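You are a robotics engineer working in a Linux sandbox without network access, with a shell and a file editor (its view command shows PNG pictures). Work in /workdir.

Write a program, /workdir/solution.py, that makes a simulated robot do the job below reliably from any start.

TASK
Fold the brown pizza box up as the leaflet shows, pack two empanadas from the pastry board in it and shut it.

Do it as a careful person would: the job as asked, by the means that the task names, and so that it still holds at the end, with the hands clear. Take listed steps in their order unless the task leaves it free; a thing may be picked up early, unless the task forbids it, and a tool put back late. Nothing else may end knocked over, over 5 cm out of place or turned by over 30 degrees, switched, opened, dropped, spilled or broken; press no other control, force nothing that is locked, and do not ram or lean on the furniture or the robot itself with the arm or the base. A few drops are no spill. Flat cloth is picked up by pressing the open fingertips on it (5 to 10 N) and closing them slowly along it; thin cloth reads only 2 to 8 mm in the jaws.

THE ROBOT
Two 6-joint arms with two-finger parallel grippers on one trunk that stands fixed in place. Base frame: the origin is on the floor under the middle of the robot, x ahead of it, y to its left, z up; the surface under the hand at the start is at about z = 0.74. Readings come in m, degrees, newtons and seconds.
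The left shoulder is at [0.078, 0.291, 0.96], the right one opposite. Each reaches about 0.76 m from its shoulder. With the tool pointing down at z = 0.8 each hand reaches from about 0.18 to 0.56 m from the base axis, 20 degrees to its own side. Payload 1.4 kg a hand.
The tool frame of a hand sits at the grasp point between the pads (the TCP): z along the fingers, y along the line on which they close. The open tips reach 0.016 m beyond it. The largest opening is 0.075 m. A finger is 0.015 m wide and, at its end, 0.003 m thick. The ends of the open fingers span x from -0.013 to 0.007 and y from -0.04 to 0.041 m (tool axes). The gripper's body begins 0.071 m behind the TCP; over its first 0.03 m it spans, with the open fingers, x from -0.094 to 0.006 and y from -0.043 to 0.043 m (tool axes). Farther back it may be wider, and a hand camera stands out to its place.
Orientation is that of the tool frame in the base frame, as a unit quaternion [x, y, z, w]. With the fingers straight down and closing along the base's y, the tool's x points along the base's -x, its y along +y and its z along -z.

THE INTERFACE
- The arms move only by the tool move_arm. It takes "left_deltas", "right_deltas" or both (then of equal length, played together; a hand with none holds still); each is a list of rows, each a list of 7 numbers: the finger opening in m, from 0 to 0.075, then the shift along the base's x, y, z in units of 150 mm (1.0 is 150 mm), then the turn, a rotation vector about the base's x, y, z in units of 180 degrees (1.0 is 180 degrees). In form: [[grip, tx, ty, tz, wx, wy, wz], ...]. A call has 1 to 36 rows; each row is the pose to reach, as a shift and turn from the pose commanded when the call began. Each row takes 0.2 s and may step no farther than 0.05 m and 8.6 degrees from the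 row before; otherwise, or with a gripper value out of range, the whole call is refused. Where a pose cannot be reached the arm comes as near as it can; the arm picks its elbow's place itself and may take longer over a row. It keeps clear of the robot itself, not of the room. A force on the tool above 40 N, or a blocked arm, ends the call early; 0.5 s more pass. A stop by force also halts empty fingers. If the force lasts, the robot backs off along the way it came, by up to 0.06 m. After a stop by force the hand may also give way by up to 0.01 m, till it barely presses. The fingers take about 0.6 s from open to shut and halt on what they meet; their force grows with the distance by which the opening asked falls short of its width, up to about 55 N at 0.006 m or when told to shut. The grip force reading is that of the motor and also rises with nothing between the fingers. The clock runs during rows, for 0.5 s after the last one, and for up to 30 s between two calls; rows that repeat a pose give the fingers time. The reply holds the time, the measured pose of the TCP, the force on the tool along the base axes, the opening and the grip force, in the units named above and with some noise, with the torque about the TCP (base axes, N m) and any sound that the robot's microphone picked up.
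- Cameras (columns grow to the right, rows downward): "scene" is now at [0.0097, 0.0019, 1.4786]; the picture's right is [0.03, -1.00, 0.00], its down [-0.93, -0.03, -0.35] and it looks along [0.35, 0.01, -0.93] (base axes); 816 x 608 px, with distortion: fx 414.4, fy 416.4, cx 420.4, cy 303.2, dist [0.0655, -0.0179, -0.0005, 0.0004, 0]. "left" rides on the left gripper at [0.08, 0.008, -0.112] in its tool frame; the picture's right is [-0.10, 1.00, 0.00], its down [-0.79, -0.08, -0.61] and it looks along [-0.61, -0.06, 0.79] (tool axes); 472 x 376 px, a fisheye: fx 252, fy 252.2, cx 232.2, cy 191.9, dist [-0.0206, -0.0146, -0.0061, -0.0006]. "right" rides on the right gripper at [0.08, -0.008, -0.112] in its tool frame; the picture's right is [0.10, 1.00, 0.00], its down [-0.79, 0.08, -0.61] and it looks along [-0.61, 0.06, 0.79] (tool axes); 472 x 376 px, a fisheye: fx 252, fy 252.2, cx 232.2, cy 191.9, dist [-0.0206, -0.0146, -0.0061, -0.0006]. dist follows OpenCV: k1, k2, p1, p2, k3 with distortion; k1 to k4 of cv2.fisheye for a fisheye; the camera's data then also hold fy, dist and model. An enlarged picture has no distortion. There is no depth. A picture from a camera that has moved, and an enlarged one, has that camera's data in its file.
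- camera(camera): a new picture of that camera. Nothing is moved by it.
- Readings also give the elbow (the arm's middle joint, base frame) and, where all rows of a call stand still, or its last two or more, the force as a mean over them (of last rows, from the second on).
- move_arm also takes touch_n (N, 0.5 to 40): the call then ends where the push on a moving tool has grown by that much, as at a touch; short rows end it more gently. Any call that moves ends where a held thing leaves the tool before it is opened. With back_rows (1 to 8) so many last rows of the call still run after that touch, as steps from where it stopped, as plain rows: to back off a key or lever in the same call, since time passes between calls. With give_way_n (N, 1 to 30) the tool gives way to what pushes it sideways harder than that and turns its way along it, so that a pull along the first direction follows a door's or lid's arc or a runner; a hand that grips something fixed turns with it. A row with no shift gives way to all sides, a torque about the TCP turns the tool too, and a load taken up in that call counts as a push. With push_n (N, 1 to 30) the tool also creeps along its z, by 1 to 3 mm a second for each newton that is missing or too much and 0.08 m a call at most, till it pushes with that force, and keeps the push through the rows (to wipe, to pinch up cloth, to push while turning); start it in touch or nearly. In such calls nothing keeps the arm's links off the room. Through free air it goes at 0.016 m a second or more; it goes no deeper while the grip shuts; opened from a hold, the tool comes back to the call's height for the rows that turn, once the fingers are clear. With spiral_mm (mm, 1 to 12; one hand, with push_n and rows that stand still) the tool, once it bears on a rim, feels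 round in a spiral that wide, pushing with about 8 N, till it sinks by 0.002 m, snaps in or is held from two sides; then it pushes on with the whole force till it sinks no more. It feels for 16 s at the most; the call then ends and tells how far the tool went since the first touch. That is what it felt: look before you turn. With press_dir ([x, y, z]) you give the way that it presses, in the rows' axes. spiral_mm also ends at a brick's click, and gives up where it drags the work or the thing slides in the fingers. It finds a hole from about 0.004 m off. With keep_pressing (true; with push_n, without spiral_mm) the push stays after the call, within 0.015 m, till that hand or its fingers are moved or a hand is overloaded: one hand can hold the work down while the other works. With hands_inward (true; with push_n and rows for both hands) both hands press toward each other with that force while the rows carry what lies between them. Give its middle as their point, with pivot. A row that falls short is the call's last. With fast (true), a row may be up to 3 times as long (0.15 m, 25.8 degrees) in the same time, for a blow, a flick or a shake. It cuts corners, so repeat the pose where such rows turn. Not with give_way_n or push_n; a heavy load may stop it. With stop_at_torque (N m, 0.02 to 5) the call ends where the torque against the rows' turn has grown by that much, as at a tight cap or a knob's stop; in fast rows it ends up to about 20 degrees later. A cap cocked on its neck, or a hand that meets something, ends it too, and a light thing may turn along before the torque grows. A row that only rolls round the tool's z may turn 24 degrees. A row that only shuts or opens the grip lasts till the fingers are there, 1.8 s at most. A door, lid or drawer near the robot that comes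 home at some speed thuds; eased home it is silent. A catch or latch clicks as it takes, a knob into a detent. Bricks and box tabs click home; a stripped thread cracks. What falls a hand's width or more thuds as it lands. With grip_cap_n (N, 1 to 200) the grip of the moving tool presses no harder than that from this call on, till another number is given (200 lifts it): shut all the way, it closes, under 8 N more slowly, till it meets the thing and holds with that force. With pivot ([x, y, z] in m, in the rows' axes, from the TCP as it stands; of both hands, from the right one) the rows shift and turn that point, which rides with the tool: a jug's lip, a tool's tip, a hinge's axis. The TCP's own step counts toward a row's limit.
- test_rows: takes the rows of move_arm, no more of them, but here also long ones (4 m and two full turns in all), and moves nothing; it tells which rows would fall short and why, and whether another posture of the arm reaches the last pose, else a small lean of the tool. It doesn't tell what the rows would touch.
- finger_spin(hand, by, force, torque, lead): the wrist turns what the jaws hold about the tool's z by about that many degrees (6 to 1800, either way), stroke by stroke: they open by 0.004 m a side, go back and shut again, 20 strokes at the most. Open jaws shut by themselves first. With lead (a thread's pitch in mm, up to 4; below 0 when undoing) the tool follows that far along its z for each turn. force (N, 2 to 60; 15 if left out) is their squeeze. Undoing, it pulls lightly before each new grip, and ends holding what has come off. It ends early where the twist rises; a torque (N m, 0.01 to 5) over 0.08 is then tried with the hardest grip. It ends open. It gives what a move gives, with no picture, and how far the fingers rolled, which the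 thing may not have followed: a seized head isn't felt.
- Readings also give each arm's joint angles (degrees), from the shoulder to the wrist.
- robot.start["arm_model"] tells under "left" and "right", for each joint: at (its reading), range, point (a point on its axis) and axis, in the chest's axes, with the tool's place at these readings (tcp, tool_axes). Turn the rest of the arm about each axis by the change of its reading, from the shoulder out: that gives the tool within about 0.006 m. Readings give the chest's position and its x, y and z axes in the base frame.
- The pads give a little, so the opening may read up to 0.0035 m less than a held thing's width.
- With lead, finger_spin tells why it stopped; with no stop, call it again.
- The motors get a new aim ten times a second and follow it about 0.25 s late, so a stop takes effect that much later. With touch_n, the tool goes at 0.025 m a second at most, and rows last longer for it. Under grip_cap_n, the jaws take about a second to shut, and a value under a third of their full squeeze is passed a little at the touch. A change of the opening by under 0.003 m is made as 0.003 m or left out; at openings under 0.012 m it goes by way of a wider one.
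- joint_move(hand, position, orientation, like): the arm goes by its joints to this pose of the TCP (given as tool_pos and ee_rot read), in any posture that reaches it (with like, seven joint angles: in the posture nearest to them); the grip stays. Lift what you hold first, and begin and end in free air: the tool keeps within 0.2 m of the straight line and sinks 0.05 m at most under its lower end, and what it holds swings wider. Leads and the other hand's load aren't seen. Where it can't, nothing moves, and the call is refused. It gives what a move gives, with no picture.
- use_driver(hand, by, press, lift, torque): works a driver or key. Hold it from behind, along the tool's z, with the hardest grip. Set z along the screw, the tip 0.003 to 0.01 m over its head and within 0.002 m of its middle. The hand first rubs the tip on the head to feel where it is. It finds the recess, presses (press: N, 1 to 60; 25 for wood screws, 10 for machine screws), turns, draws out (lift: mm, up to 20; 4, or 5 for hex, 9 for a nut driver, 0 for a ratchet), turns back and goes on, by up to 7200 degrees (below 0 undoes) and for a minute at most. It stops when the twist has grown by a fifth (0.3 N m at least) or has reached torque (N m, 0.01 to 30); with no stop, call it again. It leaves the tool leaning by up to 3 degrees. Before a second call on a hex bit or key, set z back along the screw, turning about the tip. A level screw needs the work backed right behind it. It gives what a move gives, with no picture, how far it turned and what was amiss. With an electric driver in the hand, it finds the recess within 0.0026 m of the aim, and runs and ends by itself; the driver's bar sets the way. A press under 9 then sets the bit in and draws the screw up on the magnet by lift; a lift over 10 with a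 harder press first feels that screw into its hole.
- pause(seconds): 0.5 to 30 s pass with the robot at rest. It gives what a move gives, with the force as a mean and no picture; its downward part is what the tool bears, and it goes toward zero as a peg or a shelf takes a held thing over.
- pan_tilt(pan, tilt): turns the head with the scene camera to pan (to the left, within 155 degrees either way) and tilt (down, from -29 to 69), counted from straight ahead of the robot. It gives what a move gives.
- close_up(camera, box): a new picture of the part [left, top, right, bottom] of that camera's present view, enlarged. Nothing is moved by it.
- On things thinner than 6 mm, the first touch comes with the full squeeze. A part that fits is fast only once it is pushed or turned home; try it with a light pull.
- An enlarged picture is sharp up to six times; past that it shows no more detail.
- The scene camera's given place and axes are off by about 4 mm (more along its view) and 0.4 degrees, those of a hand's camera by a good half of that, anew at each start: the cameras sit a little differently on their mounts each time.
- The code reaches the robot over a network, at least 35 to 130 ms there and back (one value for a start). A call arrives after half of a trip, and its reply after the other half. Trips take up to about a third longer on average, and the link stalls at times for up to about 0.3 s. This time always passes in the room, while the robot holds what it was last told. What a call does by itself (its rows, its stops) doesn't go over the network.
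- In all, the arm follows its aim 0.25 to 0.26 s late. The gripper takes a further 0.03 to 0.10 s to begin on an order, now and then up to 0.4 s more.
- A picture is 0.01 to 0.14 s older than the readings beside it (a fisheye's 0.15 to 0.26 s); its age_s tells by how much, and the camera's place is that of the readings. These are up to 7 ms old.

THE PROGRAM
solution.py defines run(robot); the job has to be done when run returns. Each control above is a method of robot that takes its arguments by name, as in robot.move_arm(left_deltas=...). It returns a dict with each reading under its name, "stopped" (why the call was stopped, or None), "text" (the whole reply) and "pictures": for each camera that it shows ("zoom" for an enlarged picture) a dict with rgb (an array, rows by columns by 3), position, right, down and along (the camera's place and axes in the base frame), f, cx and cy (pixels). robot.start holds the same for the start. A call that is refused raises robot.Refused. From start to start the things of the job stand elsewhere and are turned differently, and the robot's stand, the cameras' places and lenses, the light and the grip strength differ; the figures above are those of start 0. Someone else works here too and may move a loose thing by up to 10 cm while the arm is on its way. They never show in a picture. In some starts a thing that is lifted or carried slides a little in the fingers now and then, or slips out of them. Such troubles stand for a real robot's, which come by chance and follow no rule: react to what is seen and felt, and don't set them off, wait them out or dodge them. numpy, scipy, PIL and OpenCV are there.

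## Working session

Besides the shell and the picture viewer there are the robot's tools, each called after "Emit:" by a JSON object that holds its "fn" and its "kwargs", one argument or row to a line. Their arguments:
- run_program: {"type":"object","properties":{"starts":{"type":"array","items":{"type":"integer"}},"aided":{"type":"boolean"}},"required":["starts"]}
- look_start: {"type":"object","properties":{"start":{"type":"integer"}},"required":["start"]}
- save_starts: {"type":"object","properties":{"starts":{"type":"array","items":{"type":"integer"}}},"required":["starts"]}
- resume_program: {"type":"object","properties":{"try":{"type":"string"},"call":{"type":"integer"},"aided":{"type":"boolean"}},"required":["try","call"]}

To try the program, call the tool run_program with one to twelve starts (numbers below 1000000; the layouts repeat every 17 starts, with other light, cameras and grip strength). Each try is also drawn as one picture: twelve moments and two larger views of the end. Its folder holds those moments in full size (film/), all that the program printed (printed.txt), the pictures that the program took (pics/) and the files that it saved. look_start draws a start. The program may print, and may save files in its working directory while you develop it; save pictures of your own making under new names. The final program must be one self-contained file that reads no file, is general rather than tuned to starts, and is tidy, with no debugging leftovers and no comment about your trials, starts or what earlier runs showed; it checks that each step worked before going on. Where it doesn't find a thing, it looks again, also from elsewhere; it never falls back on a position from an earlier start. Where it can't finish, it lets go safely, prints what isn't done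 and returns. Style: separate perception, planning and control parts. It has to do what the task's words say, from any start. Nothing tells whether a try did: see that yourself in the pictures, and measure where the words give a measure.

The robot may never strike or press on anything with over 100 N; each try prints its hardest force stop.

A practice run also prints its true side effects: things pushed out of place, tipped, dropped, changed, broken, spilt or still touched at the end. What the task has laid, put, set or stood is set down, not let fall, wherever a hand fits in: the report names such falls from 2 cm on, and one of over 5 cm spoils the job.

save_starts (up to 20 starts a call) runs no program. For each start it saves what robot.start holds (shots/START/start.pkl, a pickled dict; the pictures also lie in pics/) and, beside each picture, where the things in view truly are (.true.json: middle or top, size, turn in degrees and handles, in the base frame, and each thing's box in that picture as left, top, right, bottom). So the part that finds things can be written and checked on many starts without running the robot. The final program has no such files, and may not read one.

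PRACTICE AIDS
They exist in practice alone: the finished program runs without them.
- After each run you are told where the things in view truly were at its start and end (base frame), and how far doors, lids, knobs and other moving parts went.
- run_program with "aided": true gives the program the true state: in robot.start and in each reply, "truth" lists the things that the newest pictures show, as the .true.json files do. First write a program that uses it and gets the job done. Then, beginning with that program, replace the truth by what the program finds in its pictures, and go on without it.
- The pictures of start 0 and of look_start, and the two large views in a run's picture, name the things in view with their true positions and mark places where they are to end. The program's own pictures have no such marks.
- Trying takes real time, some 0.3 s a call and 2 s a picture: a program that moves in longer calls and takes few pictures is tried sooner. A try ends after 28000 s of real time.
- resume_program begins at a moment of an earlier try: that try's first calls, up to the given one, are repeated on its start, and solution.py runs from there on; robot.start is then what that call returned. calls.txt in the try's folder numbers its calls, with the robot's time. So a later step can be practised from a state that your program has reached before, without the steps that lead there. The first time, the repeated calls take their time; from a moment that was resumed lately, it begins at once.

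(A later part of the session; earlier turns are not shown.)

```bash
cd /workdir && cat src/d_eyes.py
```

```text
class Eyes:
    """Takes pictures with the robot masked out, through cameras that have been put right."""

    SHELF = np.array([(x, y, 900.0) for x in (-100, 160) for y in np.linspace(-430, 430, 9)])
    LOAD = np.array([(x, y, z - 0.4 * x) for x in (-55, 60) for y in (-28, 28) for z in (-14, 20)])

    def __init__(self, bot):
        self.bot = bot
        self.head_motion, self.last_whole, self.table_edges = (np.eye(3), np.zeros(3)), None, None

    def scene(self, middle=None, radius=None):
        """The whole view, or the part that shows `radius` to either side of `middle`."""
        if middle is None:
            view = self.last_whole = View(self.bot.call("camera", camera="scene")["pictures"]["scene"])
        else:
            whole = self.last_whole.moved(*self.head_motion)
            size = np.array(whole.hidden.shape[::-1])
            half = radius * whole.focal[0] / ((middle - whole.origin) @ whole.axes[2]) * size / size[0]
            centre = np.clip(whole.project(middle), half, size - half)
            part = np.r_[centre - half, centre + half].astype(int).tolist()
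            view = View(self.bot.call("close_up", camera="scene", box=part)["pictures"]["zoom"])
        view = view.moved(*self.head_motion)
        view.hide([self.SHELF] + [solid for arm in self.bot.arms.values() for solid in arm.shape.solids()], 3)
        return view

    def around(self, box):
        rim = np.vstack(list(box.corners().values()))
        return self.scene((rim.min(0) + rim.max(0)) / 2, max(np.ptp(rim[:, 1]) / 2, np.ptp(rim[:, 0]) / 1.5) + 50)

    def hand(self, hand, loaded=False):
        picture, arm = self.bot.call("camera", camera=hand)["pictures"][hand], self.bot.arms[hand]
        view, pose = View(picture).moved(*arm.camera_motion()), arm.pose
        load = [self.LOAD @ pose.axes.T + pose.tcp] if loaded else []
        view.hide(arm.shape.solids()[:3] + self.bot.arms[other(hand)].shape.solids() + load, 7)
        return view

    def find_blank(self, table):
        """Finds the flat blank anywhere in view and the table's edges, and puts the scene camera right."""
        self.head_motion, self.table_edges = (np.eye(3), np.zeros(3)), None
        whole = self.scene()
        box = search_box(whole, Box((400, 100, table), 0), range(-180, 180, 5))
        box = fit_box([BoxMatch(whole, box)], box)
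        view = self.around(box)
        note_view(self, "blank", view, box)
        match = BoxMatch(view, box)
        box = fit_box([match], box)
        *motion, agreeing = sight_blank(view, box, find_table_edges(whole, box)[0])
        note("blank", box.place, match.agreement(box), agreeing, np.degrees(to_rotvec(motion[0])) * 10)
        if min(match.agreement(box)) < 0.7 or agreeing < 120:
            return None
        self.head_motion, self.table_edges = motion, find_table_edges(whole.moved(*motion), box)
        note("edges", self.table_edges)
        return box

    def box_from_above(self, box, watch, guess):
        for _ in range(3):
            view = self.around(box)
            match = BoxMatch(view, box)
            note_view(self, "scene", view, box, watch, guess)
            starts = [box, box.folded(guess)] if guess else [box]
            fitted = max((fit_box([match], start, watch) for start in starts), key=match.score)
            if match.agreement(fitted)[0] > 0.85 and norm(fitted.origin - box.origin) < 25:
                return fitted
            note("lost", match.agreement(fitted), fitted.place - box.place)
            box = search_box(self.scene(), fitted, np.arange(-45, 46, 5) + box.yaw)
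        raise Setback("the box is not seen")

    def box_from_hand(self, hand, box, watch, loaded):
        view = self.hand(hand, loaded)
        match = BoxMatch(view, box)
        note_view(self, hand, view, box, watch, {})
        fitted = fit_box([match], box, watch)
        if match.agreement(fitted)[0] < 0.85 or box.way_to(fitted) > 22:
            note("lost", match.agreement(fitted), fitted.place - box.place)
            raise Setback("the box is not where it was")
        return fitted

    def sight_hand(self, hand, box):
        """One sighting for `Arm.calibrate`, or none if too little of the blank's outline is found."""
        arm, view = self.bot.arms[hand], self.hand(hand)
        note_view(self, "sight " + hand, view, box)
        aimed = aim_at_blank(view, box, self.table_edges[0])
        *motion, agreeing = sight_blank(aimed, box, self.table_edges[0])
        seen, (rotation, shift) = aimed.moved(*motion), arm.camera_motion()
        turned = seen.axes.T @ view.axes
        note("sighting", hand, agreeing, np.degrees(to_rotvec(turned)), seen.origin - view.origin)
        tcp = seen.origin + turned @ (rotation @ arm.read_tcp + shift - view.origin)
        return [(arm.joints - arm.offsets, tcp, turned @ rotation @ arm.read_axes)] if agreeing > 60 else []

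    def table(self, box):
        """The empanadas, and the map of all that stands around the box."""
        view = self.scene()
        note_view(self, "whole", view, box, {}, {})
        found = find_empanadas(view, box.origin[2] + BOARD_HEIGHT)
        surroundings = Surroundings(view, box, found, *self.table_edges)
        return self.empanadas(view, box, surroundings, found), surroundings

    def empanadas(self, view, box, surroundings, found=None):
        """The empanadas in a view, each at the height of what it lies on."""
        table = box.origin[2]
        found = found or find_empanadas(view, table + BOARD_HEIGHT)
        for empanada in found:
            if not surroundings.board[surroundings.cells(empanada.middle[None])][0]:
                foot = table + CARD * box.holds(empanada.middle)
                empanada.middle += (empanada.middle - view.origin[:2]) * (empanada.foot - foot) / (view.origin[2] - foot)
                empanada.foot = foot
        note_food(found)
        return found

    def empanada_under(self, hand, empanada):
        view = self.hand(hand)
        note_view(self, "pick", view, None, empanada, {})
        match = EmpanadaMatch(view, empanada.foot, empanada.middle)
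        found = match.best
        note_food([found])
        if not match.convincing() or norm(found.middle - empanada.middle) > 26 or abs(wrap(2 * (found.yaw - empanada.yaw))) > 56:
            raise Setback("the empanada is not where it was")
        return found
```

```bash
cd /workdir && cat src/a_base.py && sed -n 1,260p src/b_perception.py
```

```text
"""Folds a pizza box from its flat blank, packs two empanadas in it and shuts it.

Lengths are in millimetres, forces in newtons and angles in degrees; only the arms'
joints are in radians. Places on the box are (u, v, z): from the middle of its floor,
v toward the lid, u across, z above the table. With the lid on the robot's left, the
"far" parts are at +u and the "near" ones at -u.

Parts: the box's shape, perception, the arms' kinematics, planning, control, the job.
"""
import copy
import itertools
from contextlib import suppress
from dataclasses import dataclass, field, replace
from functools import cached_property, lru_cache
from math import acos, asin, atan2, cos, sin

import cv2
import numpy as np
from scipy.optimize import least_squares
from scipy.spatial import cKDTree
from scipy.spatial.transform import Rotation

X, Y, Z = np.eye(3)
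DOWN = np.diag([-1.0, 1.0, -1.0])
HANDS = ("left", "right")


class Setback(Exception):
    """An attempt has to be broken off; the step can be tried again after a look."""


class NoWay(Setback):
    """A move is not possible; nothing has moved."""


class GiveUp(Exception):
    """The job cannot be finished."""


def cos_sin(degrees):
    return np.cos(np.radians(degrees)), np.sin(np.radians(degrees))


def cross(a, b):
    return np.array([a[1] * b[2] - a[2] * b[1], a[2] * b[0] - a[0] * b[2], a[0] * b[1] - a[1] * b[0]])


def norm(v):
    return float(np.sqrt(np.dot(v, v)))


def from_rotvec(vector):
    return cv2.Rodrigues(np.asarray(vector, float))[0]


def to_rotvec(matrix):
    return Rotation.from_matrix(matrix).as_rotvec()


def turn(axis, degrees):
    return from_rotvec(np.asarray(axis, float) * np.radians(degrees) / max(norm(axis), 1e-12))


def wrap(degrees):
    return (degrees + 180) % 360 - 180


def other(hand):
    return HANDS[hand == "left"]


# ---------------------------------------------------------------------------------------
# The box's shape
# ---------------------------------------------------------------------------------------

CARD = 3.0
HALF_U, HALF_V = 81.5, 76.5     # the floor, to its creases
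SIDE_V = 73.5                   # the sides end here, and the ears begin
WALL = 43.1                     # a wall, from crease to crease
WALL_TOP = 6.6
LID_U, LID_LENGTH = 77.3, 142.9
SIDES = {"near": -1, "far": 1}


class Panel:
    """A convex piece of the flat blank that hangs on its parent along its first edge."""

    def __init__(self, parent, corners):
        self.parent = parent
        flat = np.array(corners, float)
        edges = np.roll(flat, -1, axis=0) - flat
        normals = edges[:, ::-1] * [1, -1] / np.linalg.norm(edges, axis=1)[:, None]
        self.normals = normals * np.sign(((flat - flat.mean(0)) * normals).sum(1))[:, None]
        self.offsets = (flat * self.normals).sum(1)
        self.corners = np.c_[flat, np.full(len(flat), CARD / 2)]
        self.hinge = self.corners[:2].mean(0)
        self.outward = np.r_[-self.normals[0], 0]
        self.length = ((self.corners - self.hinge) @ self.outward).max()


def _panels():
    def strip(v0, half0, v1, half1):
        return [(-half0, v0), (half0, v0), (half1, v1), (-half1, v1)]

    panels = {
        "floor": Panel(None, strip(-HALF_V, HALF_U, HALF_V, HALF_U)),
        "front wall": Panel("floor", strip(-HALF_V, 83, -119.7, 83)),
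        "wall top": Panel("front wall", strip(-119.7, 79, -126.3, 78.6)),
        "inner wall": Panel("wall top", strip(-126.3, 78.6, -168.6, 75.9)),
        "back wall": Panel("floor", strip(HALF_V, 82.5, 119.6, 82.5)),
        "lid": Panel("back wall", strip(119.6, LID_U, 262.5, LID_U)),
        "flap": Panel("lid", strip(262.5, 72.3, 296.3, 60.4)),
    }
    for name, sign in SIDES.items():
        for part, parent, corners in (
            ("side", "floor", [(HALF_U, -SIDE_V), (HALF_U, SIDE_V), (124.7, SIDE_V), (124.7, -SIDE_V)]),
            ("front ear", name + " side",
             [(84.3, -SIDE_V), (122.4, -SIDE_V), (122.4, -109.5), (112.6, -129.2), (84.3, -129.2)]),
            ("back ear", name + " side",
             [(84.3, SIDE_V), (122.4, SIDE_V), (122.4, 103.4), (112.6, 123.2), (84.3, 123.2)]),
            ("wing", "lid", [(LID_U, 125.5), (LID_U, 254.8), (112, 241.5), (112, 164.2), (105.5, 149.8),
                             (98.5, 139.3), (91.3, 131.3), (84.5, 127.3)]),
        ):
            panels[f"{name} {part}"] = Panel(parent, [(sign * u, v) for u, v in corners])
    return panels


PANELS = _panels()

# One half of the flat blank's outer edge, in runs without a slit.
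OUTLINE = (
    [(0, -167.6), (27.1, -167.6), (29.2, -170.6), (60.4, -170.6), (62.3, -167.6), (75.9, -167.6), (79, -119.7)],
    [(84.3, -120), (84.3, -129.2), (112.6, -129.2), (122.4, -109.5), (122.4, -73.6), (124.7, -73.6),
     (124.7, 73.6), (122.4, 73.6), (122.4, 103.4), (112.6, 123.2), (84.3, 123.2)],
    [(84.5, 127.3), (91.3, 131.3), (98.5, 139.3), (105.5, 149.8), (112, 164.2), (112, 241.5), (77.3, 254.8),
     (77.3, 262.5), (72.3, 262.5), (60.4, 296.3), (0, 296.3)],
)


class Box:
    """Where the box lies, and how far each crease is folded (0 flat, 90 square)."""

    def __init__(self, origin, yaw, angles=None):
        self.origin = np.array(origin, float)
        self.yaw = float(yaw)
        self.axes = turn(Z, yaw)
        self.angles = {**dict.fromkeys(PANELS, 0.0), **(angles or {})}
        self._frames = None

    def placed(self, x, y, yaw):
        return Box((x, y, self.origin[2]), yaw, self.angles)

    def folded(self, angles):
        return Box(self.origin, self.yaw, {**self.angles, **angles})

    @property
    def place(self):
        return np.array([*self.origin[:2], self.yaw])

    @property
    def swing(self):
        return self.angles["back wall"] + self.angles["lid"]

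    def way_to(self, goal):
        """About how far the card has to move to lie like the goal."""
        return norm((goal.place - self.place) * (1, 1, 2.5))

    def point(self, local):
        return self.origin + np.asarray(local, float) @ self.axes.T

    def local(self, point):
        return (np.asarray(point) - self.origin) @ self.axes

    def holds(self, xy):
        return bool(np.all(np.abs(self.local([*xy, 0])[:2]) < (HALF_U, HALF_V)))

    def frames(self):
        """For each panel the rotation and shift that take it from the flat blank into the room."""
        if self._frames is None:
            self._frames = {"floor": (self.axes, self.origin)}
            for name, panel in PANELS.items():
                if panel.parent:
                    rotation, shift = self._frames[panel.parent]
                    fold = turn(cross(panel.outward, Z), self.angles[name])
                    self._frames[name] = (rotation @ fold, shift + rotation @ (panel.hinge - fold @ panel.hinge))
        return self._frames

    def corners(self):
        return {name: PANELS[name].corners @ r.T + t for name, (r, t) in self.frames().items()}

    def distance(self, points, ignore=()):
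        """About how near the points come to the card."""
        nearest = np.inf
        for name, (rotation, shift) in self.frames().items():
            if name not in ignore and len(points):
                flat = (points - shift) @ rotation
                beside = (flat[:, :2] @ PANELS[name].normals.T - PANELS[name].offsets).max(1)
                nearest = min(nearest, np.hypot(np.maximum(beside, 0), flat[:, 2] - CARD / 2).min() - CARD / 2)
        return nearest


# ---------------------------------------------------------------------------------------
# Perception
# ---------------------------------------------------------------------------------------

class View:
    """A picture with its camera. `hidden` marks the pixels that the robot itself covers."""

    def __init__(self, picture):
        self.rgb = np.asarray(picture["rgb"])
        self.origin = 1000 * np.array(picture["position"], float)
        self.axes = Rotation.from_matrix([picture[k] for k in ("right", "down", "along")]).as_matrix()
        self.focal = np.array([picture["f"], picture.get("fy", picture["f"])], float)
        self.centre = np.array([picture["cx"], picture["cy"]], float)
        self.fisheye = picture.get("model") == "fisheye"
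        self.dist = picture.get("dist")
        self.hidden = np.zeros(self.rgb.shape[:2], np.uint8)

    def moved(self, rotation, shift):
        """The same picture with the camera's pose put through a rigid motion."""
        view = copy.copy(self)
        view.origin, view.axes = rotation @ self.origin + shift, self.axes @ rotation.T
        return view

    def project(self, points):
        seen = (np.asarray(points) - self.origin) @ self.axes.T
        xy, depth, k = seen[..., :2], seen[..., 2:], self.dist
        if self.fisheye:
            r = np.linalg.norm(xy, axis=-1, keepdims=True) + 1e-9
            t = np.minimum(np.arctan2(r, depth), 1.35)
            xy = xy / r * t * (1 + k[0] * t ** 2 + k[1] * t ** 4 + k[2] * t ** 6 + k[3] * t ** 8)
        else:
            xy = xy / np.maximum(depth, 20)
            if k is not None:
                xy = np.clip(xy, -1.3, 1.3)
                x, y, r2 = xy[..., 0], xy[..., 1], (xy ** 2).sum(-1)
                grow = 1 + k[0] * r2 + k[1] * r2 ** 2 + k[4] * r2 ** 3
                xy = np.stack([x * grow + 2 * k[2] * x * y + k[3] * (r2 + 2 * x * x),
                               y * grow + 2 * k[3] * x * y + k[2] * (r2 + 2 * y * y)], -1)
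        return self.centre + self.focal * xy

    def hide(self, solids, margin):
        """Marks what the convex hulls of these point sets cover, grown by `margin` pixels."""
        for solid in solids:
            solid = solid[(solid - self.origin) @ self.axes[2] > 20]
            if len(solid) > 2:
                hull = cv2.convexHull(np.clip(self.project(solid), -8000, 8000).astype(np.int32))
                cv2.fillConvexPoly(self.hidden, hull, 1)
                cv2.polylines(self.hidden, [hull], True, 1, 2 * margin + 1)
        if self.fisheye:
            rows, columns = np.indices(self.hidden.shape)
            self.hidden[np.hypot(columns - self.centre[0], rows - self.centre[1]) > 0.95 * self.focal[0]] = 1


def sample(image, pixels, border=None):
    mode = cv2.BORDER_REPLICATE if border is None else cv2.BORDER_CONSTANT
    return cv2.remap(image, pixels.astype(np.float32), None, cv2.INTER_LINEAR, borderMode=mode,
                     borderValue=border or 0)


def disc(radius):
    return cv2.getStructuringElement(cv2.MORPH_ELLIPSE, (2 * int(radius) + 1,) * 2)


class TopView:
    """A view cast onto a level plane: columns run along x and rows along y, `cell` mm apart."""

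    def __init__(self, view, height, low, high, cell):
        self.camera, self.height, self.low, self.cell = view.origin, height, np.array(low, float), cell
        x, y = np.meshgrid(*(np.arange(a, b, cell) for a, b in zip(low, high)))
        self.xy = np.stack([x, y], -1)
        pixels = view.project(np.dstack([x, y, np.full_like(x, height, float)]))
        self.rgb = sample(view.rgb, pixels)
        self.seen = sample(view.hidden.astype(np.float32), pixels, border=1) < 0.01

    def cast(self, points):
        """Where the points appear on the plane."""
        rays = points - self.camera
        return self.camera[:2] + rays[:, :2] * (self.height - self.camera[2]) / rays[:, 2:]

    def shadow(self, box):
        """The cells that the box covers as seen from the camera."""
        mask = np.zeros(self.seen.shape, np.uint8)
        for corners in box.corners().values():
            cells = (self.cast(corners) - self.low) / self.cell
            cv2.fillConvexPoly(mask, np.round(cells * 8).astype(np.int32), 1, shift=3)
        return mask


def log_colours(rgb, blur=1.0):
    return np.log(cv2.GaussianBlur(rgb.astype(np.float32), (0, 0), blur) + 5).transpose(2, 0, 1)


def tan(rgb):
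    """Highest for brown card, lower for grey and white things, lowest for red ones."""
    red, green, blue = log_colours(rgb)
    return (green - blue) - 0.6 * (red - green)


def card_votes(colour, level, seen):
    """+1 where a pixel has the card's colour, -1 where it has not, 0 where nothing is seen."""
    return (np.clip((colour - 0.5 * level) / (0.25 * level), -1, 1) * seen).astype(np.float32)


def card_colour(rgb, seen, card):
    """The picture's tan, counted from that of a grey thing, and the card's own level in it."""
    colour = tan(rgb)
    level = np.median(colour[card & seen]) if (card & seen).sum() > 200 else np.percentile(colour[seen], 93)
    return colour - (level - CARD_TAN), CARD_TAN


CARD_TAN = 0.28
WORKSPACE = (100, -650), (900, 700)


def search_box(view, box, yaws):
    """The place, anywhere in the workspace, where the box's outline best matches card-coloured cells."""
    top = TopView(view, box.origin[2] + CARD, *WORKSPACE, cell=4)
    votes = card_votes(*card_colour(top.rgb, top.seen, np.zeros_like(top.seen)), top.seen)
    reach, best = 340, (-np.inf, box)
    patch = TopView(view, top.height, box.origin[:2] - reach, box.origin[:2] + reach + 1, top.cell)
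    for yaw in yaws:
        inside = patch.shadow(box.placed(*box.origin[:2], yaw))
        template = 2.0 * inside - cv2.dilate(inside, disc(4))
        match = cv2.filter2D(votes, -1, template.astype(np.float32), borderType=cv2.BORDER_CONSTANT)
        _, score, _, (column, row) = cv2.minMaxLoc(match)
        if score > best[0]:
            best = (score, box.placed(*top.xy[row, column], yaw))
    return best[1]


class BoxMatch:
    """Scores states of the box in one view by the card they cover and the cut edges they explain."""

    EDGE_WEIGHT = 1.0

    def __init__(self, view, box):
        self.view = view
        self.pixel = norm(box.origin - view.origin) / view.focal[0]
        self.line = max(1, int(round(2 / self.pixel)))
        seen = view.hidden == 0
        inside = cv2.erode((self.draw(box) > 0).astype(np.uint8), disc(4)) > 0
        self.votes = card_votes(*card_colour(view.rgb, seen, inside), seen)
        light = log_colours(view.rgb, 0.6)[1]
        slope = np.hypot(cv2.Sobel(light, -1, 1, 0), cv2.Sobel(light, -1, 0, 1)) / (8 * self.pixel)
        self.edges = (cv2.GaussianBlur(np.minimum(slope / 0.15, 1), (0, 0), 0.7 / self.pixel) - 0.3) * seen
        self.edges = self.edges.astype(np.float32)

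    def draw(self, box):
        """1 where the box shows a face, 3 where it shows a free edge."""
        image = np.zeros(self.view.hidden.shape, np.uint8)
        corners, frames = box.corners(), box.frames()
        depth = {name: norm(c.mean(0) - self.view.origin) - 1.5 * c[:, 2].mean() for name, c in corners.items()}
        for name in sorted(corners, key=depth.get, reverse=True):
            rim = corners[name]
            if self.view.fisheye:
                rim = (rim[:, None] + (np.roll(rim, -1, 0) - rim)[:, None] * np.arange(4)[:, None] / 4).reshape(-1, 3)
            across = frames[name][0][:, 2] * CARD / 2
            pixels = np.round(self.view.project([rim, rim + across, rim - across]) * 8).astype(np.int32)
            cv2.fillConvexPoly(image, cv2.convexHull(pixels[1:].reshape(-1, 2)), 1, shift=3)
            if name.split()[-1] in ("side", "ear", "wing", "flap") or name == "inner wall":
                free = np.roll(pixels[0], -(4 if self.view.fisheye else 1), 0)
                cv2.polylines(image, [free[:len(free) - 3 * self.view.fisheye]], False, 3, self.line, shift=3)
        return image

    def score(self, box):
        """In square millimetres of matching picture."""
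        total, image = 0, self.draw(box)
        for values, mask in ((self.votes, image), (self.EDGE_WEIGHT * self.edges, image & 2)):
            total += cv2.mean(values, mask)[0] * cv2.countNonZero(mask)
        return total * self.pixel ** 2

    def agreement(self, box):
        """The share of the box's seen pixels that look like card, and the share of it that is seen."""
        covered = self.votes[self.draw(box) > 0]
        seen = np.count_nonzero(covered)
        return (covered > 0).sum() / max(seen, 1), seen / max(len(covered), 1)


def fit_box(matches, box, ranges=None):
    """Adjusts the box's place, and the creases in `ranges` within their (least, most), to the views."""
    ranges = ranges or {}
    names = list(ranges)
    start = np.r_[box.place, [np.clip(box.angles[name], *ranges[name]) for name in names]]
    low, high = np.array([(-np.inf, np.inf)] * 3 + [ranges[name] for name in names], float).T
    spread = np.r_[10, 10, 5, (high - low)[3:] / 4]

    def state(x):
        return box.placed(*x[:3]).folded(dict(zip(names, x[3:])))

    def score(x):
        return sum(match.score(state(x)) for match in matches) - 5 * (((x - start) / spread) ** 2).sum()

    def climb(x, value, moves):
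        for move in moves:
            for sign in (1, -1):
                while True:
                    trial = np.clip(x + sign * move, low, high)
                    gain = score(trial) - value
                    if gain <= 0:
                        break
                    x, value = trial, value + gain
        return x, value

    units = np.diag(np.r_[1, 1, 0.4, np.full(len(names), 2.0)])
    swings = [units[2] + np.radians(0.4) * 100 * np.r_[box.axes[:2, 0], np.zeros(len(start) - 2)]]
    swings += [units[3 + i] - units[3 + names.index(PANELS[name].parent)]
               for i, name in enumerate(names) if PANELS[name].parent in names]
    moves = np.vstack([units, swings])
    x, value = start, score(start)
    for scale in (4, 2, 1, 1, 0.5, 0.25):
        x, value = climb(x, value, scale * moves)
        for i in range(3, len(x)) if scale in (4, 2) else ():
            for angle in np.arange(low[i], high[i], 5):
                trial = np.where(np.arange(len(x)) == i, angle, x)
                x, value = max((x, value), (trial, score(trial)), key=lambda pair: pair[1])
    return state(x)


def outline_samples(box, nearest, step):
    """Points on the flat blank's edge, with their outward normals, that have the table beside them."""
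    points, normals = [], []
    for run in OUTLINE:
        for a, b in zip(np.array(run[:-1]), np.array(run[1:])):
            length = norm(b - a)
            along = (b - a) / length
            for d in np.arange(2 + step / 2, length - 2, step) if length > 7 else ():
                for sign in (1, -1):
                    points.append([*(a + d * along) * [sign, 1], CARD])
                    normals.append([sign * along[1], -along[0], 0])
    points, normals = box.point(points), np.array(normals) @ box.axes.T
    beside_table = points[:, 0] + 10 * normals[:, 0] > nearest
    return points[beside_table], normals[beside_table]


def sight_blank(view, box, nearest):
    """The rigid motion that puts the view's camera right, judged by the flat blank's outline.

    Returns its rotation and shift, and the number of outline samples that agree with it.
    """
    (points, normals), middle = outline_samples(box, nearest, 4), box.point((0, 60, CARD))
    image = np.sqrt(cv2.GaussianBlur(view.rgb[..., 1].astype(np.float32), (0, 0), 0.7) + 4)
    hidden = view.hidden.astype(np.float32)

    def corrected(x):
        rotation = from_rotvec(x[3:] / 200)
        return rotation, middle + x[:3] - rotation @ middle

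    def pixels(x, at=points):
        return view.moved(*corrected(x)).project(at)

    x = np.zeros(6)
    for reach in (10, 7, 4, 3, 2):
        at = pixels(x)
        along = pixels(x, points + np.cross(Z, normals)) - at
        along /= np.linalg.norm(along, axis=1)[:, None] + 1e-9
        out = along[:, ::-1] * [1, -1]
        out *= np.sign(((pixels(x, points + normals) - at) * out).sum(1))[:, None]
        steps = np.arange(-reach - 1, reach + 1.1, 0.5)
```

```bash
cd /workdir && sed -n 1,520p src/e_strokes.py
```

```text
# ---------------------------------------------------------------------------------------
# Control: the strokes of one hand
# ---------------------------------------------------------------------------------------

def leaning(lean):
    """The rotation that leans an upright thing's top toward (u, v) by so many degrees."""
    return from_rotvec(np.radians([-lean[1], lean[0], 0]))


class Stroke:
    """What one hand does, held with its camera at a bearing from u and its top leaning toward (u, v).

    `keys` are the poses by which the planner judges it; the hand is brought to `hover` before `run`.
    """

    touches = ()        # the panels that the fingers may meet above their tips
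    at_food = False

    def __init__(self, hand, box, camera, lean, cost, **details):
        self.hand, self.box, self.camera, self.lean, self.cost = hand, box, camera, np.array(lean, float), cost
        self.__dict__.update(details)

    @property
    def stance(self):
        return type(self), self.hand, round(self.camera / 20), *np.round(self.lean / 8)

    def hover(self):
        return self.keys()[0]

    def axes(self, tilt=(0, 0)):
        return self.box.axes @ leaning(tilt) @ leaning(self.lean) @ turn(Z, self.camera - 180) @ DOWN

    def tip(self, axes, opening, finger):
        """From the TCP to the end of the finger that lies toward `finger` (u, v), or to between the two."""
        side = 0 if finger is None else np.sign(self.box.axes[:, :2] @ finger @ axes[:, 1])
        return axes @ (TIP + side * opening / 2 * Y)

    def at(self, place, opening=0.0, finger=None, force=(0, 0, 0), rows=0, tilt=(0, 0), grip=None, folds=None,
           torque=(0, 0, 0)):
        """The aim that has that fingertip at a place on the box and pushing with `force`."""
        axes = self.axes(tilt)
        tip, force = self.tip(axes, opening, finger), self.box.axes @ force
        return Aim(self.box.point(place) - tip, axes, opening if grip is None else grip,
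                   np.r_[force, cross(tip, force) + self.box.axes @ torque], rows, folds and self.box.folded(folds))

    def bearable(self, bot, wanted):
        """As much of that downward press as the hand, which already presses a little, can keep up."""
        arm = bot.arms[self.hand]
        return np.clip(LASTING_FORCE - arm.force - arm.aim.wrench[2], wanted - 6, wanted)

    def where(self, bot, finger=None):
        arm = bot.arms[self.hand]
        pose = arm.pose
        return self.box.local(pose.tcp + self.tip(pose.axes, arm.opening, finger))

    def go(self, bot, *aims, **options):
        kept = bot.move({self.hand: aims}, **options)
        note_move(bot, self)
        return kept

    def rise(self, bot, by, **options):
        arm = bot.arms[self.hand]
        self.go(bot, Aim(arm.aim.tcp + arm.headroom(by) * Z, arm.aim.axes, arm.aim.opening), **options)


class Peer(Stroke):
    """Holds the hand's camera over a place."""

    def keys(self):
        return [self.at(self.place, WIDEST)]


class Hold(Stroke):
    """Presses the box down at a spot with the shut fingers."""

    def hover(self):
        return self.at((*self.spot, 80))

    def keys(self):
        return [self.at((*self.spot, CARD), force=(0, 0, -self.force), rows=3)]

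    def run(self, bot):
        self.go(bot, self.at((*self.spot, 11)), self.at((*self.spot, CARD), rows=2), *self.keys())


class Drag(Stroke):
    """One of the two hands that slide the box through the places of `way` under their shut fingers."""

    PRESS, SLIDING = 13, 0.45
    level = CARD        # the card's height as this hand feels it

    def on(self, box, up=0, pull=None, rows=0):
        """The hand leans toward its shoulder as far as it must to reach."""
        reach = box.local(self.shoulder)[:2] - self.spot
        toward = reach / norm(reach)
        lean = self.lean + toward * max(0, (norm(reach) - 470) / 4.3 - self.lean @ toward)
        force = (0, 0, 0) if pull is None else pull @ box.axes - self.PRESS * Z
        aim = Stroke(self.hand, box, self.camera, lean, 0).at((*self.spot, self.level + up), force=force, rows=rows)
        return replace(aim, box=box)

    def pull(self, box, goal):
        """This hand's share of what overcomes the friction under the two pressed panels."""
        spots = np.array([(*self.spot, 0), (*self.partner, 0)])
        feet = np.vstack([spots + 85 * X, spots - 85 * X])
        ways = goal.point(feet) - box.point(feet)
        frictions = self.PRESS * self.SLIDING / 2 * ways / np.maximum(np.linalg.norm(ways, axis=1), 1)[:, None]
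        torque = np.cross(box.point(feet) - box.point(spots.mean(0)), frictions).sum(0)
        apart = box.axes @ (spots[0] - spots[1])
        return frictions.sum(0) / 2 + cross(torque, apart) / norm(apart) ** 2

    def keys(self):
        way = [self.box, *self.way]
        return [self.on(self.box, 72), *(self.on(box, pull=self.pull(*leg)) for leg in zip(way, way[1:]) for box in leg),
                self.on(way[-1], 72)]

    def toward(self, box, goal):
        steps = [box.placed(*place) for place in np.linspace(box.place, goal.place, 2 + int(box.way_to(goal) / 14))]
        aims = [self.on(b, pull=self.pull(a, b), rows=1) for a, b in zip(steps, steps[1:])]
        return [self.on(box, pull=self.pull(*steps[:2]), rows=2), *aims]

    def felt_box(self, bot, partner):
        (a, b), (felt_a, felt_b) = (self.spot, partner.spot), (self.where(bot)[:2], partner.where(bot)[:2])
        turned = np.angle(complex(*(felt_a - felt_b)) / complex(*(a - b)), deg=True)
        origin = (felt_a + felt_b) / 2 - turn(Z, turned)[:2, :2] @ (a + b) / 2
        return self.box.placed(*self.box.point((*origin, 0))[:2], self.box.yaw + turned)

    def run(self, bot, partner):
        both, box, at_rest = (self, partner), self.box, np.zeros(3)
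        bot.move({drag.hand: [drag.on(box, 20), drag.on(box, rows=3), drag.on(box, pull=at_rest, rows=3)]
                  for drag in both})
        for drag in both:
            drag.spot, drag.level = drag.where(bot)[:2], drag.where(bot)[2]
        for goal in self.way:
            lag = np.zeros(3)
            for _ in range(3):
                if box.way_to(goal) > 5:
                    beyond = goal.placed(*goal.place + 0.85 * lag)
                    bot.move({drag.hand: drag.toward(box, beyond) for drag in both})
                    box, self.level, partner.level = self.felt_box(bot, partner), self.where(bot)[2], partner.where(bot)[2]
                    note("   drag", beyond.place, box.place, round(self.level), round(partner.level), _place())
                    lag = np.clip(beyond.place - box.place, (-20, -20, -8), (20, 20, 8))
        bot.move({drag.hand: [drag.on(box, pull=at_rest, rows=3), drag.on(box, 1, rows=3), drag.on(box, 72)]
                  for drag in both})


class Tow(Stroke):
    """Takes the box by the wall that stands at `spot` through the places of `way`."""

    def on_wall(self, box, z, opening, rows=0):
        aim = Stroke(self.hand, box, self.camera, self.lean, 0).at((*self.spot, z), opening, rows=rows)
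        return replace(aim, box=box)

    def keys(self):
        return [self.on_wall(self.box, 85, 30), *(self.on_wall(box, 24, 30) for box in (self.box, *self.way)),
                self.on_wall(self.way[-1], 85, 30)]

    def run(self, bot):
        self.go(bot, self.on_wall(self.box, 24, 30))
        self.go(bot, self.on_wall(self.box, 24, SHUT, 8), cap=12)
        self.go(bot, *(self.on_wall(box, 24, SHUT) for box in self.way), speed=80, spin=15)
        self.go(bot, self.on_wall(self.way[-1], 24, 30, 4), self.on_wall(self.way[-1], 85, 30), cap=NO_CAP)


class FlapStroke(Stroke):
    """A stroke across the crease of `panel`, `aside` from its middle; x counts outward from the crease."""

    def __init__(self, *stance, panel, aside):
        super().__init__(*stance)
        self.panel, self.touches = panel, (panel, "wall top") if panel == "inner wall" else (panel,)
        self.outward, self.length = PANELS[panel].outward[:2], PANELS[panel].length
        self.crease = PANELS[panel].hinge[:2] + aside * np.abs(self.outward[::-1])
        self.slid = 0.0     # how much farther out the crease is felt than it was seen

    @property
    def angle(self):
        return max(self.box.angles[self.panel], 0)

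    def across(self, x, z, force=(0, 0), **details):
        return self.at((*self.crease + self.outward * (x + self.slid), z),
                       force=(*self.outward * force[0], force[1]), **details)

    def felt(self, bot, finger=None):
        place = self.where(bot, finger)
        return (place[:2] - self.crease) @ self.outward - self.slid, place[2]


class Pinch(FlapStroke):
    """One finger presses the card `inset` behind the crease; the other one closes on the flap's edge."""

    def pressing(self, inset, z, roll, opening, rows=0, force=0, grip=None, share=0):
        """`share` is the part of the force that the outer finger bears."""
        return self.across(-inset, z, (0, -force), opening=opening, finger=-self.outward, rows=rows, grip=grip,
                           tilt=-roll * self.outward, torque=share * opening * cross(Z, (*self.outward, 0)))

    def underside(self, inset, angle, radius):
        """A point of the flap as seen from the pressing fingertip."""
        c, s = cos_sin(angle)
        return np.array([inset + radius * c + CARD / 2 * s, radius * s - CARD / 2 * (c + 1)])

    def roll_for(self, inset, angle, overlap=0):
        """The roll at which the closing finger reaches `overlap` past the flap's edge."""
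        x, z = self.underside(inset, angle, self.length)
        return np.degrees(atan2(z, x) - asin(min(1, overlap / np.hypot(x, z))))

    def opening_for(self, inset, angle, roll):
        c, s = cos_sin(roll)
        x, z = self.underside(inset, angle, np.linspace(0, self.length, 90))
        return max((x * c + z * s)[np.r_[(z * c > x * s)[:-1], True]])

    def take_bearings(self, bot, angle):
        """With the edge between the fingers: the true inset."""
        inset = bot.arms[self.hand].opening + 0.7 - self.underside(0, angle, self.length)[0]
        self.slid += inset + self.felt(bot, -self.outward)[0]
        return inset


class FirstLift(Pinch):
    """Takes a flat flap by its edge and rolls the hand, so that the flap stays a little off the table."""

    PRESS, SPAN, MOST = 27, 64, 40

    def keys(self):
        inset = 69 - self.length
        return [self.pressing(inset, 70, 0, WIDEST), self.pressing(inset - 11, CARD, -3, WIDEST, force=self.PRESS),
                self.pressing(inset - 11, CARD, 26, WIDEST, force=self.PRESS), self.lookout()]

    def lookout(self):
        """A small lift shows only in a view across the crease."""
        return self.pressing(110, 75, 0, WIDEST)

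    def run(self, bot):
        inset, span = 69 - self.length, self.SPAN
        self.go(bot, self.pressing(inset, 10 + self.length * cos_sin(self.angle)[1], -2.5, WIDEST))
        bot.settle(self.hand, 2)
        # Pressing lightly, the inner finger draws the card up to the outer one, which stands on the table.
        self.go(bot, self.pressing(inset, CARD, -2.5, WIDEST, 2), self.pressing(inset, CARD, -2.5, WIDEST, 3, 12, share=5),
                self.pressing(inset - WIDEST + span, CARD, -2.7, span, 3, 12, share=5))
        inset, press = self.take_bearings(bot, self.angle), self.bearable(bot, self.PRESS)
        self.go(bot, self.pressing(inset, CARD, -2.7, span, 4, press, share=5),
                self.pressing(inset, CARD, -2.7, span, 5, press, SHUT, 5), self.pressing(inset, CARD, -1, span, 2, press, SHUT),
                cap=8)
        if bot.arms[self.hand].opening < self.length + 5:
            raise Setback("the fingers missed the edge")
        inset, aims = self.take_bearings(bot, self.angle), []
        top = max(angle for angle in range(20, 51) if self.roll_for(inset, angle) <= 26)
        for angle in np.linspace(3, top, 6):
            roll = self.roll_for(inset, angle)
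            aims.append(self.pressing(inset, CARD, roll, self.opening_for(inset, angle, roll), 1, press, SHUT))
        self.go(bot, *aims, cap=0.85 * press)
        self.go(bot, self.pressing(inset, CARD, roll, WIDEST, 3, 16),
                self.pressing(inset, CARD, 0.6 * roll, WIDEST, 2, 10), self.pressing(inset, 9, 0.3 * roll, WIDEST, 2),
                self.pressing(inset, 70, 0, WIDEST), self.lookout(), cap=NO_CAP)


class Curl(Pinch):
    """Bends a lifted flap further; a wing is then laid right over, so that it stays square."""

    PRESS, MOST = 26, 105

    @property
    def inset(self):
        return min(42, 68 - self.underside(0, self.angle, self.length)[0])

    def keys(self):
        return [self.pressing(self.inset, 70, 0, WIDEST),
                *(self.pressing(self.inset, CARD, roll, WIDEST, force=self.PRESS) for roll in (-2, 25))]

    def run(self, bot):
        inset, edge = self.inset, self.underside(0, self.angle, self.length)[1]
        self.go(bot, self.pressing(inset, edge + 14, -2, WIDEST))
        bot.settle(self.hand)
        self.go(bot, *(self.pressing(inset, z, -2, WIDEST, rows, force)
                       for z, rows, force in ((8, 4, 0), (1, 2, 0), (1, 2, 2), (CARD, 2, 12))))
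        press = self.bearable(bot, self.PRESS)
        self.go(bot, self.pressing(inset, CARD, -2, WIDEST, 2, press))
        if self.angle < 60:
            self.go(bot, self.pressing(inset, CARD, -2, WIDEST, 1, press, 50),
                    self.pressing(inset, CARD, 0, 69, 7, press, 50), cap=5)
            inset = self.take_bearings(bot, self.angle + 6)
            top, aims = max(angle for angle in range(10, 97) if self.roll_for(inset, angle, edge + 1) < 25), []
            for angle in np.linspace(self.angle + 6, top, 7)[1:]:
                roll = self.roll_for(inset, angle, edge + 1)
                opening = self.opening_for(inset, angle, roll)
                aims.append(self.pressing(inset, CARD, roll, opening, 2, press, opening - 4))
            self.go(bot, *aims, cap=7)
            if top < 82 or self.panel == "flap":
                self.go(bot, self.pressing(inset, CARD, roll, 72, 3, press),
                        self.pressing(inset, CARD, 10, WIDEST, 2, press / 2), self.pressing(inset, 12, 0, WIDEST, 2),
                        self.pressing(inset, 75, 0, WIDEST), cap=NO_CAP)
                return
        else:
            self.go(bot, self.pressing(inset, CARD, 22, 62, 5, press))
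        self.lay_over(bot, inset, press)

    def lay_over(self, bot, inset, press):
        aims = []
        for angle in (110, 125, 140, 155, 176):
            x, z = self.underside(inset, angle, 21)
            roll = min(22, np.degrees(atan2(z, x)))
            opening = self.opening_for(inset, angle, roll)
            aims.append(self.pressing(inset, CARD, roll, opening, 3, press))
        self.go(bot, *aims, cap=10)
        aims = []
        for angle in (160, 135, 120, 105, 90, 72):      # let back gently, or it springs too far
            x, z = self.underside(0, angle, 25 if aims else 21)
            aims.append(self.across(x, z + CARD, opening=34 if aims else opening, finger=self.outward, rows=3,
                                    tilt=-5 * self.outward))
        self.go(bot, *aims)
        self.rise(bot, 55, cap=NO_CAP)


class Sweep(FlapStroke):
    """The shut fingers catch a lifted side, raise it and press it well over, so that it stays upright."""

    PEAK, FLEX = 148, 0.1       # the hand reads lower than it is by so many mm for each newton

    def __init__(self, *stance, **details):
        super().__init__(*stance, **details)
        self.touches += tuple(name for name in PANELS if PANELS[name].parent == self.panel)
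        self.radius = 0.72 * self.length

    @staticmethod
    def push(angle, inward, onward):
        c, s = cos_sin(angle)
        return -inward * c - onward * s, -inward * s + onward * c

    def on_arc(self, angle, force, rows=0):
        c, s = cos_sin(angle)
        return self.across(self.radius * c + 3 * s, 2 + self.radius * s - 2 * c, self.push(angle - 8, 0, force),
                           rows=rows)

    def keys(self):
        return [self.across(self.length + 14, 75), self.across(self.length + 14, 2),
                self.across(self.length, 10, (-6, 2)), self.on_arc(100, 4), self.across(-28, 18, (-7, -20))]

    def reached(self, bot, force=0):
        x, z = self.felt(bot)
        return np.degrees(acos(min(1, (x - 4) / self.length)) if x > 4 else atan2(z + self.FLEX * force - 3, x - 3))

    def run(self, bot):
        x, z = self.length * np.array(cos_sin(self.angle))
        under = min(max(z, 6), 11)
        z = max(z - under, 0)
        self.go(bot, self.across(x + 14, z + 9))
        bot.settle(self.hand, 1)
        self.go(bot, self.across(x + 14, z, (0, -1.5), rows=3), self.across(x + 3, z, (-2.5, -1.5), rows=3),
                self.across(x + 3, z, (-6 if self.angle < 25 else -2.5, 0), rows=3))
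        if self.angle < 25 and self.felt(bot)[0] < x - 16:
            raise Setback("the fingers slid over the edge")
        for angles in ((22, 34), (46, 58), (70,)):
            aims = [self.across(self.length * cos_sin(angle)[0] + 4, self.length * cos_sin(angle)[1] - under,
                                self.push(angle, 6 * min(1, (85 - angle) / 45), 2.8), rows=2)
                    for angle in angles if angle > self.angle + 4]
            if aims:
                self.go(bot, *aims)
        force, goal = 3.9, None
        for _ in range(8):
            angle = self.reached(bot)
            if goal:    # what the hand still lags tells how much force was missing
                stiffness = 0.17 + 0.33 * cos_sin(angle)[0] ** 2
                force = np.clip(force + 0.6 * np.radians(goal - angle) * self.radius * stiffness, 1, 8)
            if angle > 124:
                break
            goal = min(angle + 26, 134)
            self.go(bot, self.on_arc(goal, force, 3))
        self.go(bot, self.on_arc(142, force + 1, 3), self.on_arc(142, force + 1, 3))
        for force in (8, 11, 14, 17, 20):
            self.go(bot, self.across(-28.4, 18.3, (-0.35 * force, -force), rows=3))
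            if self.reached(bot, force) > self.PEAK:
                break
        r = self.radius
        self.go(bot, self.across(-0.7 * r, 0.8 * r, (0, -1), rows=2), self.across(-0.3 * r, r, rows=3),
                self.across(14, r, rows=3), self.across(16, 80))


class EarFold(Stroke):
    """The shut fingers swing an ear in, low at its foot, and on till it nearly lies along its side.

    The hand turns along with the ear, by at most `swivel` to either side of its bearing.
    """

    def __init__(self, *stance, side, end, swivel):
        super().__init__(*stance)
        self.side, self.ear, self.swivel = side + " side", f"{side} {end} ear", swivel
        self.signs = np.array([SIDES[side], 1 if end == "back" else -1])
        self.first = min(self.box.angles[self.ear] - 18, 50)

    def behind(self, angle, z=11, scoop=14, rows=2):
        c, s = cos_sin(angle)
        along, onward = self.signs * (-s, c), self.signs * (-c, -s)
        place = self.signs * (HALF_U, SIDE_V) + (PANELS[self.ear].length - 13) * along - 4 * onward
        camera = self.camera + np.clip(self.signs.prod() * (angle - 90), -self.swivel, self.swivel)
        return Stroke(self.hand, self.box, camera, self.lean, 0).at(
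            (*place, z), force=(*onward * (angle > max(0, self.first)), 0), rows=rows, tilt=-scoop * onward,
            folds={self.ear: max(angle, self.first + 18) + 4, self.side: 88})

    def keys(self):
        return [self.behind(self.first, 85, 0, 0), *map(self.behind, (self.first, 20, 55, 90, 130, 168)),
                self.behind(65, 85, 0, 0)]

    def run(self, bot):
        self.go(bot, self.behind(self.first, rows=0))
        bot.settle(self.hand, 1)
        self.go(bot, *map(self.behind, np.linspace(self.first, 90, 7)[1:]))
        self.go(bot, *map(self.behind, np.linspace(90, 168, 5)[1:]))
        self.go(bot, *map(self.behind, (145, 120, 95, 75)), self.behind(65, 85, 0, 0))


class Straighten(FlapStroke):
    """Pushes a side that has sagged back upright."""

    def __init__(self, *stance, **details):
        super().__init__(*stance, **details)
        self.touches = ()

    def keys(self):
        upright = {self.panel: 92}
        return [self.across(34, 80), self.across(30, 32), self.across(4, 32, (-3, 0), folds=upright)]

    def run(self, bot):
        self.go(bot, self.across(30, 32), self.across(4.5, 32, rows=3), self.across(1.5, 32, (-3, 0), rows=3))
        self.go(bot, self.across(5.5, 32, rows=3), self.across(18, 34, rows=3), self.across(18, 85))


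class FrontWall(Stroke):
    """Rolls the front wall up and the inner wall over it, and presses its tabs into their slots."""

    touches = ("front wall", "wall top", "inner wall")
    INNER = np.array([0, 1])
    MIDDLE = -73        # of the finished wall

    def on(self, v, z, opening=0, force=(0, 0), rows=0):
        return self.at((0, v, z), opening, self.INNER, (0, *force), rows)

    def astride(self, z, opening, rows=0):
        return self.at((0, self.MIDDLE, z), opening, rows=rows)

    def pinching(self, z, rows, press=0, roll=0, opening=10):
        """Rolled, the inner fingertip takes the inner wall's foot out to the slots and down."""
        return self.at((0, self.MIDDLE + 5, z), opening + 0.5 * roll, self.INNER, (0, -1.5, -press), rows, (0, roll), SHUT,
                       torque=(-180 * min(roll, 5), 0, 0))

    def under_edge(self, angle, inward, onward, under):
        c, s = cos_sin(angle)
        return self.on(-HALF_V - 91 * c, 91 * s - under, 0, (inward * c + onward * s, onward * c - inward * s), 2)

    def over(self, angle, opening, force, pull=0, radius=31):
        """The inner finger on the inner wall, which points `angle` from straight up; a pull bends the wall's top first."""
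        (c, s), (half_c, half_s) = cos_sin(angle), cos_sin(angle / 2)
        return self.on(-HALF_V + WALL_TOP * half_s + radius * s - 3 * c, 44.7 + WALL_TOP * half_c + radius * c + 2 * s,
                       opening, (force * c + pull * s, pull * c - force * s), 3)

    def edge(self):
        return self.box.local(self.box.corners()["inner wall"][2:].mean(0))[1:]

    @property
    def rolled(self):
        return sum(self.box.angles[name] for name in self.touches)

    def keys(self):
        v, z = self.edge()
        return [self.on(v - 14, max(85, z + 25)), self.on(v - 14, max(z - 12, 0)), self.over(0, 0, 4),
                self.over(105, 52, 5), self.astride(14, 34), self.pinching(14, 0, 20, 13), self.astride(90, WIDEST)]

    def run(self, bot):
        clicks = bot.clicks
        if self.rolled < 130:
            self.raise_wall(bot)
        if self.rolled < 245:
            self.roll_over(bot)
        else:
            self.go(bot, self.astride(14, 46))
        for _ in range(2):
            self.seat_tabs(bot)
            if bot.clicks < clicks + 2:
                self.drag_down(bot, clicks + 2)
            if bot.clicks > clicks:
                return self.level_top(bot)
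        self.go(bot, self.astride(20, WIDEST, 5), self.astride(90, WIDEST))

    def raise_wall(self, bot):
        v, z = self.edge()
        reached, z = np.degrees(atan2(z, -HALF_V - v)), max(z - 12, 0)
        self.go(bot, self.on(v - 14, z + 9))
        bot.settle(self.hand, 1)
        self.go(bot, self.on(v - 14, z, 0, (0, -1.5), 3), self.on(v - 3, z, 0, (2.5, -1.5), 3),
                self.on(v - 3, z, 0, (5 if reached < 15 else 2, 0), 3))
        if reached < 15 and self.where(bot)[1] > v + 15:
            raise Setback("the fingers slid over the edge")
        for part in (((10, 5, 1.2, 6), (18, 5, 1.2, 6), (27, 4, 1.2, 6)), ((38, 3, 1.6, 7), (50, 2, 1.6, 9)),
                     ((62, 1, 2, 12), (74, 1, 2, 12), (86, 1, 2, 12))):
            if part[-1][0] > reached + 3:
                self.go(bot, *(self.under_edge(*row) for row in part if row[0] > reached + 3))
        self.go(bot, self.over(20, 0, 3.5))

    def roll_over(self, bot):
        """A wall that leans in swings the ears under the inner wall; easing it outward lets them back."""
        for row in ((45, 20, 3.4, 0.2, 28), (68, 40, 3.7, -0.5, 28), (78, 46, 3.7, -1.5, 26), (90, 52, 4.1, 0.5, 28),
                    (105, 52, 4.4, 1.8, 29), (122, 46, 4.6, 1.3, 31)):
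            self.go(bot, self.over(*row))
        for pull in (-2.5, -4, None):
            if self.where(bot)[2] < 43:
                break
            if pull is None:
                raise Setback("the inner wall does not go down")
            self.go(bot, self.over(85, 46, 2, pull, 26), self.over(105, 46, 4.4, pull / 2, 28), self.over(122, 46, 4.6))
        self.go(bot, self.over(140, 36, 4.7, 0.7, 33), self.over(160, 26, 4, 0, 35))

    def seat_tabs(self, bot):
        for cap in (30, 45):
            self.go(bot, self.pinching(14, 3, -1, opening=14), self.pinching(14, 5, -1), cap=cap)
            if bot.arms[self.hand].opening < 10.5:
                break
        if bot.arms[self.hand].opening < 5:
            raise Setback("the wall is not between the fingers")
        for roll, press in ((5, 3), (9, 12), (13, 18)):
            self.go(bot, self.pinching(14, 3, press, roll))
        self.go(bot, self.pinching(14, 4, 8, 5), self.pinching(14, 4))
```

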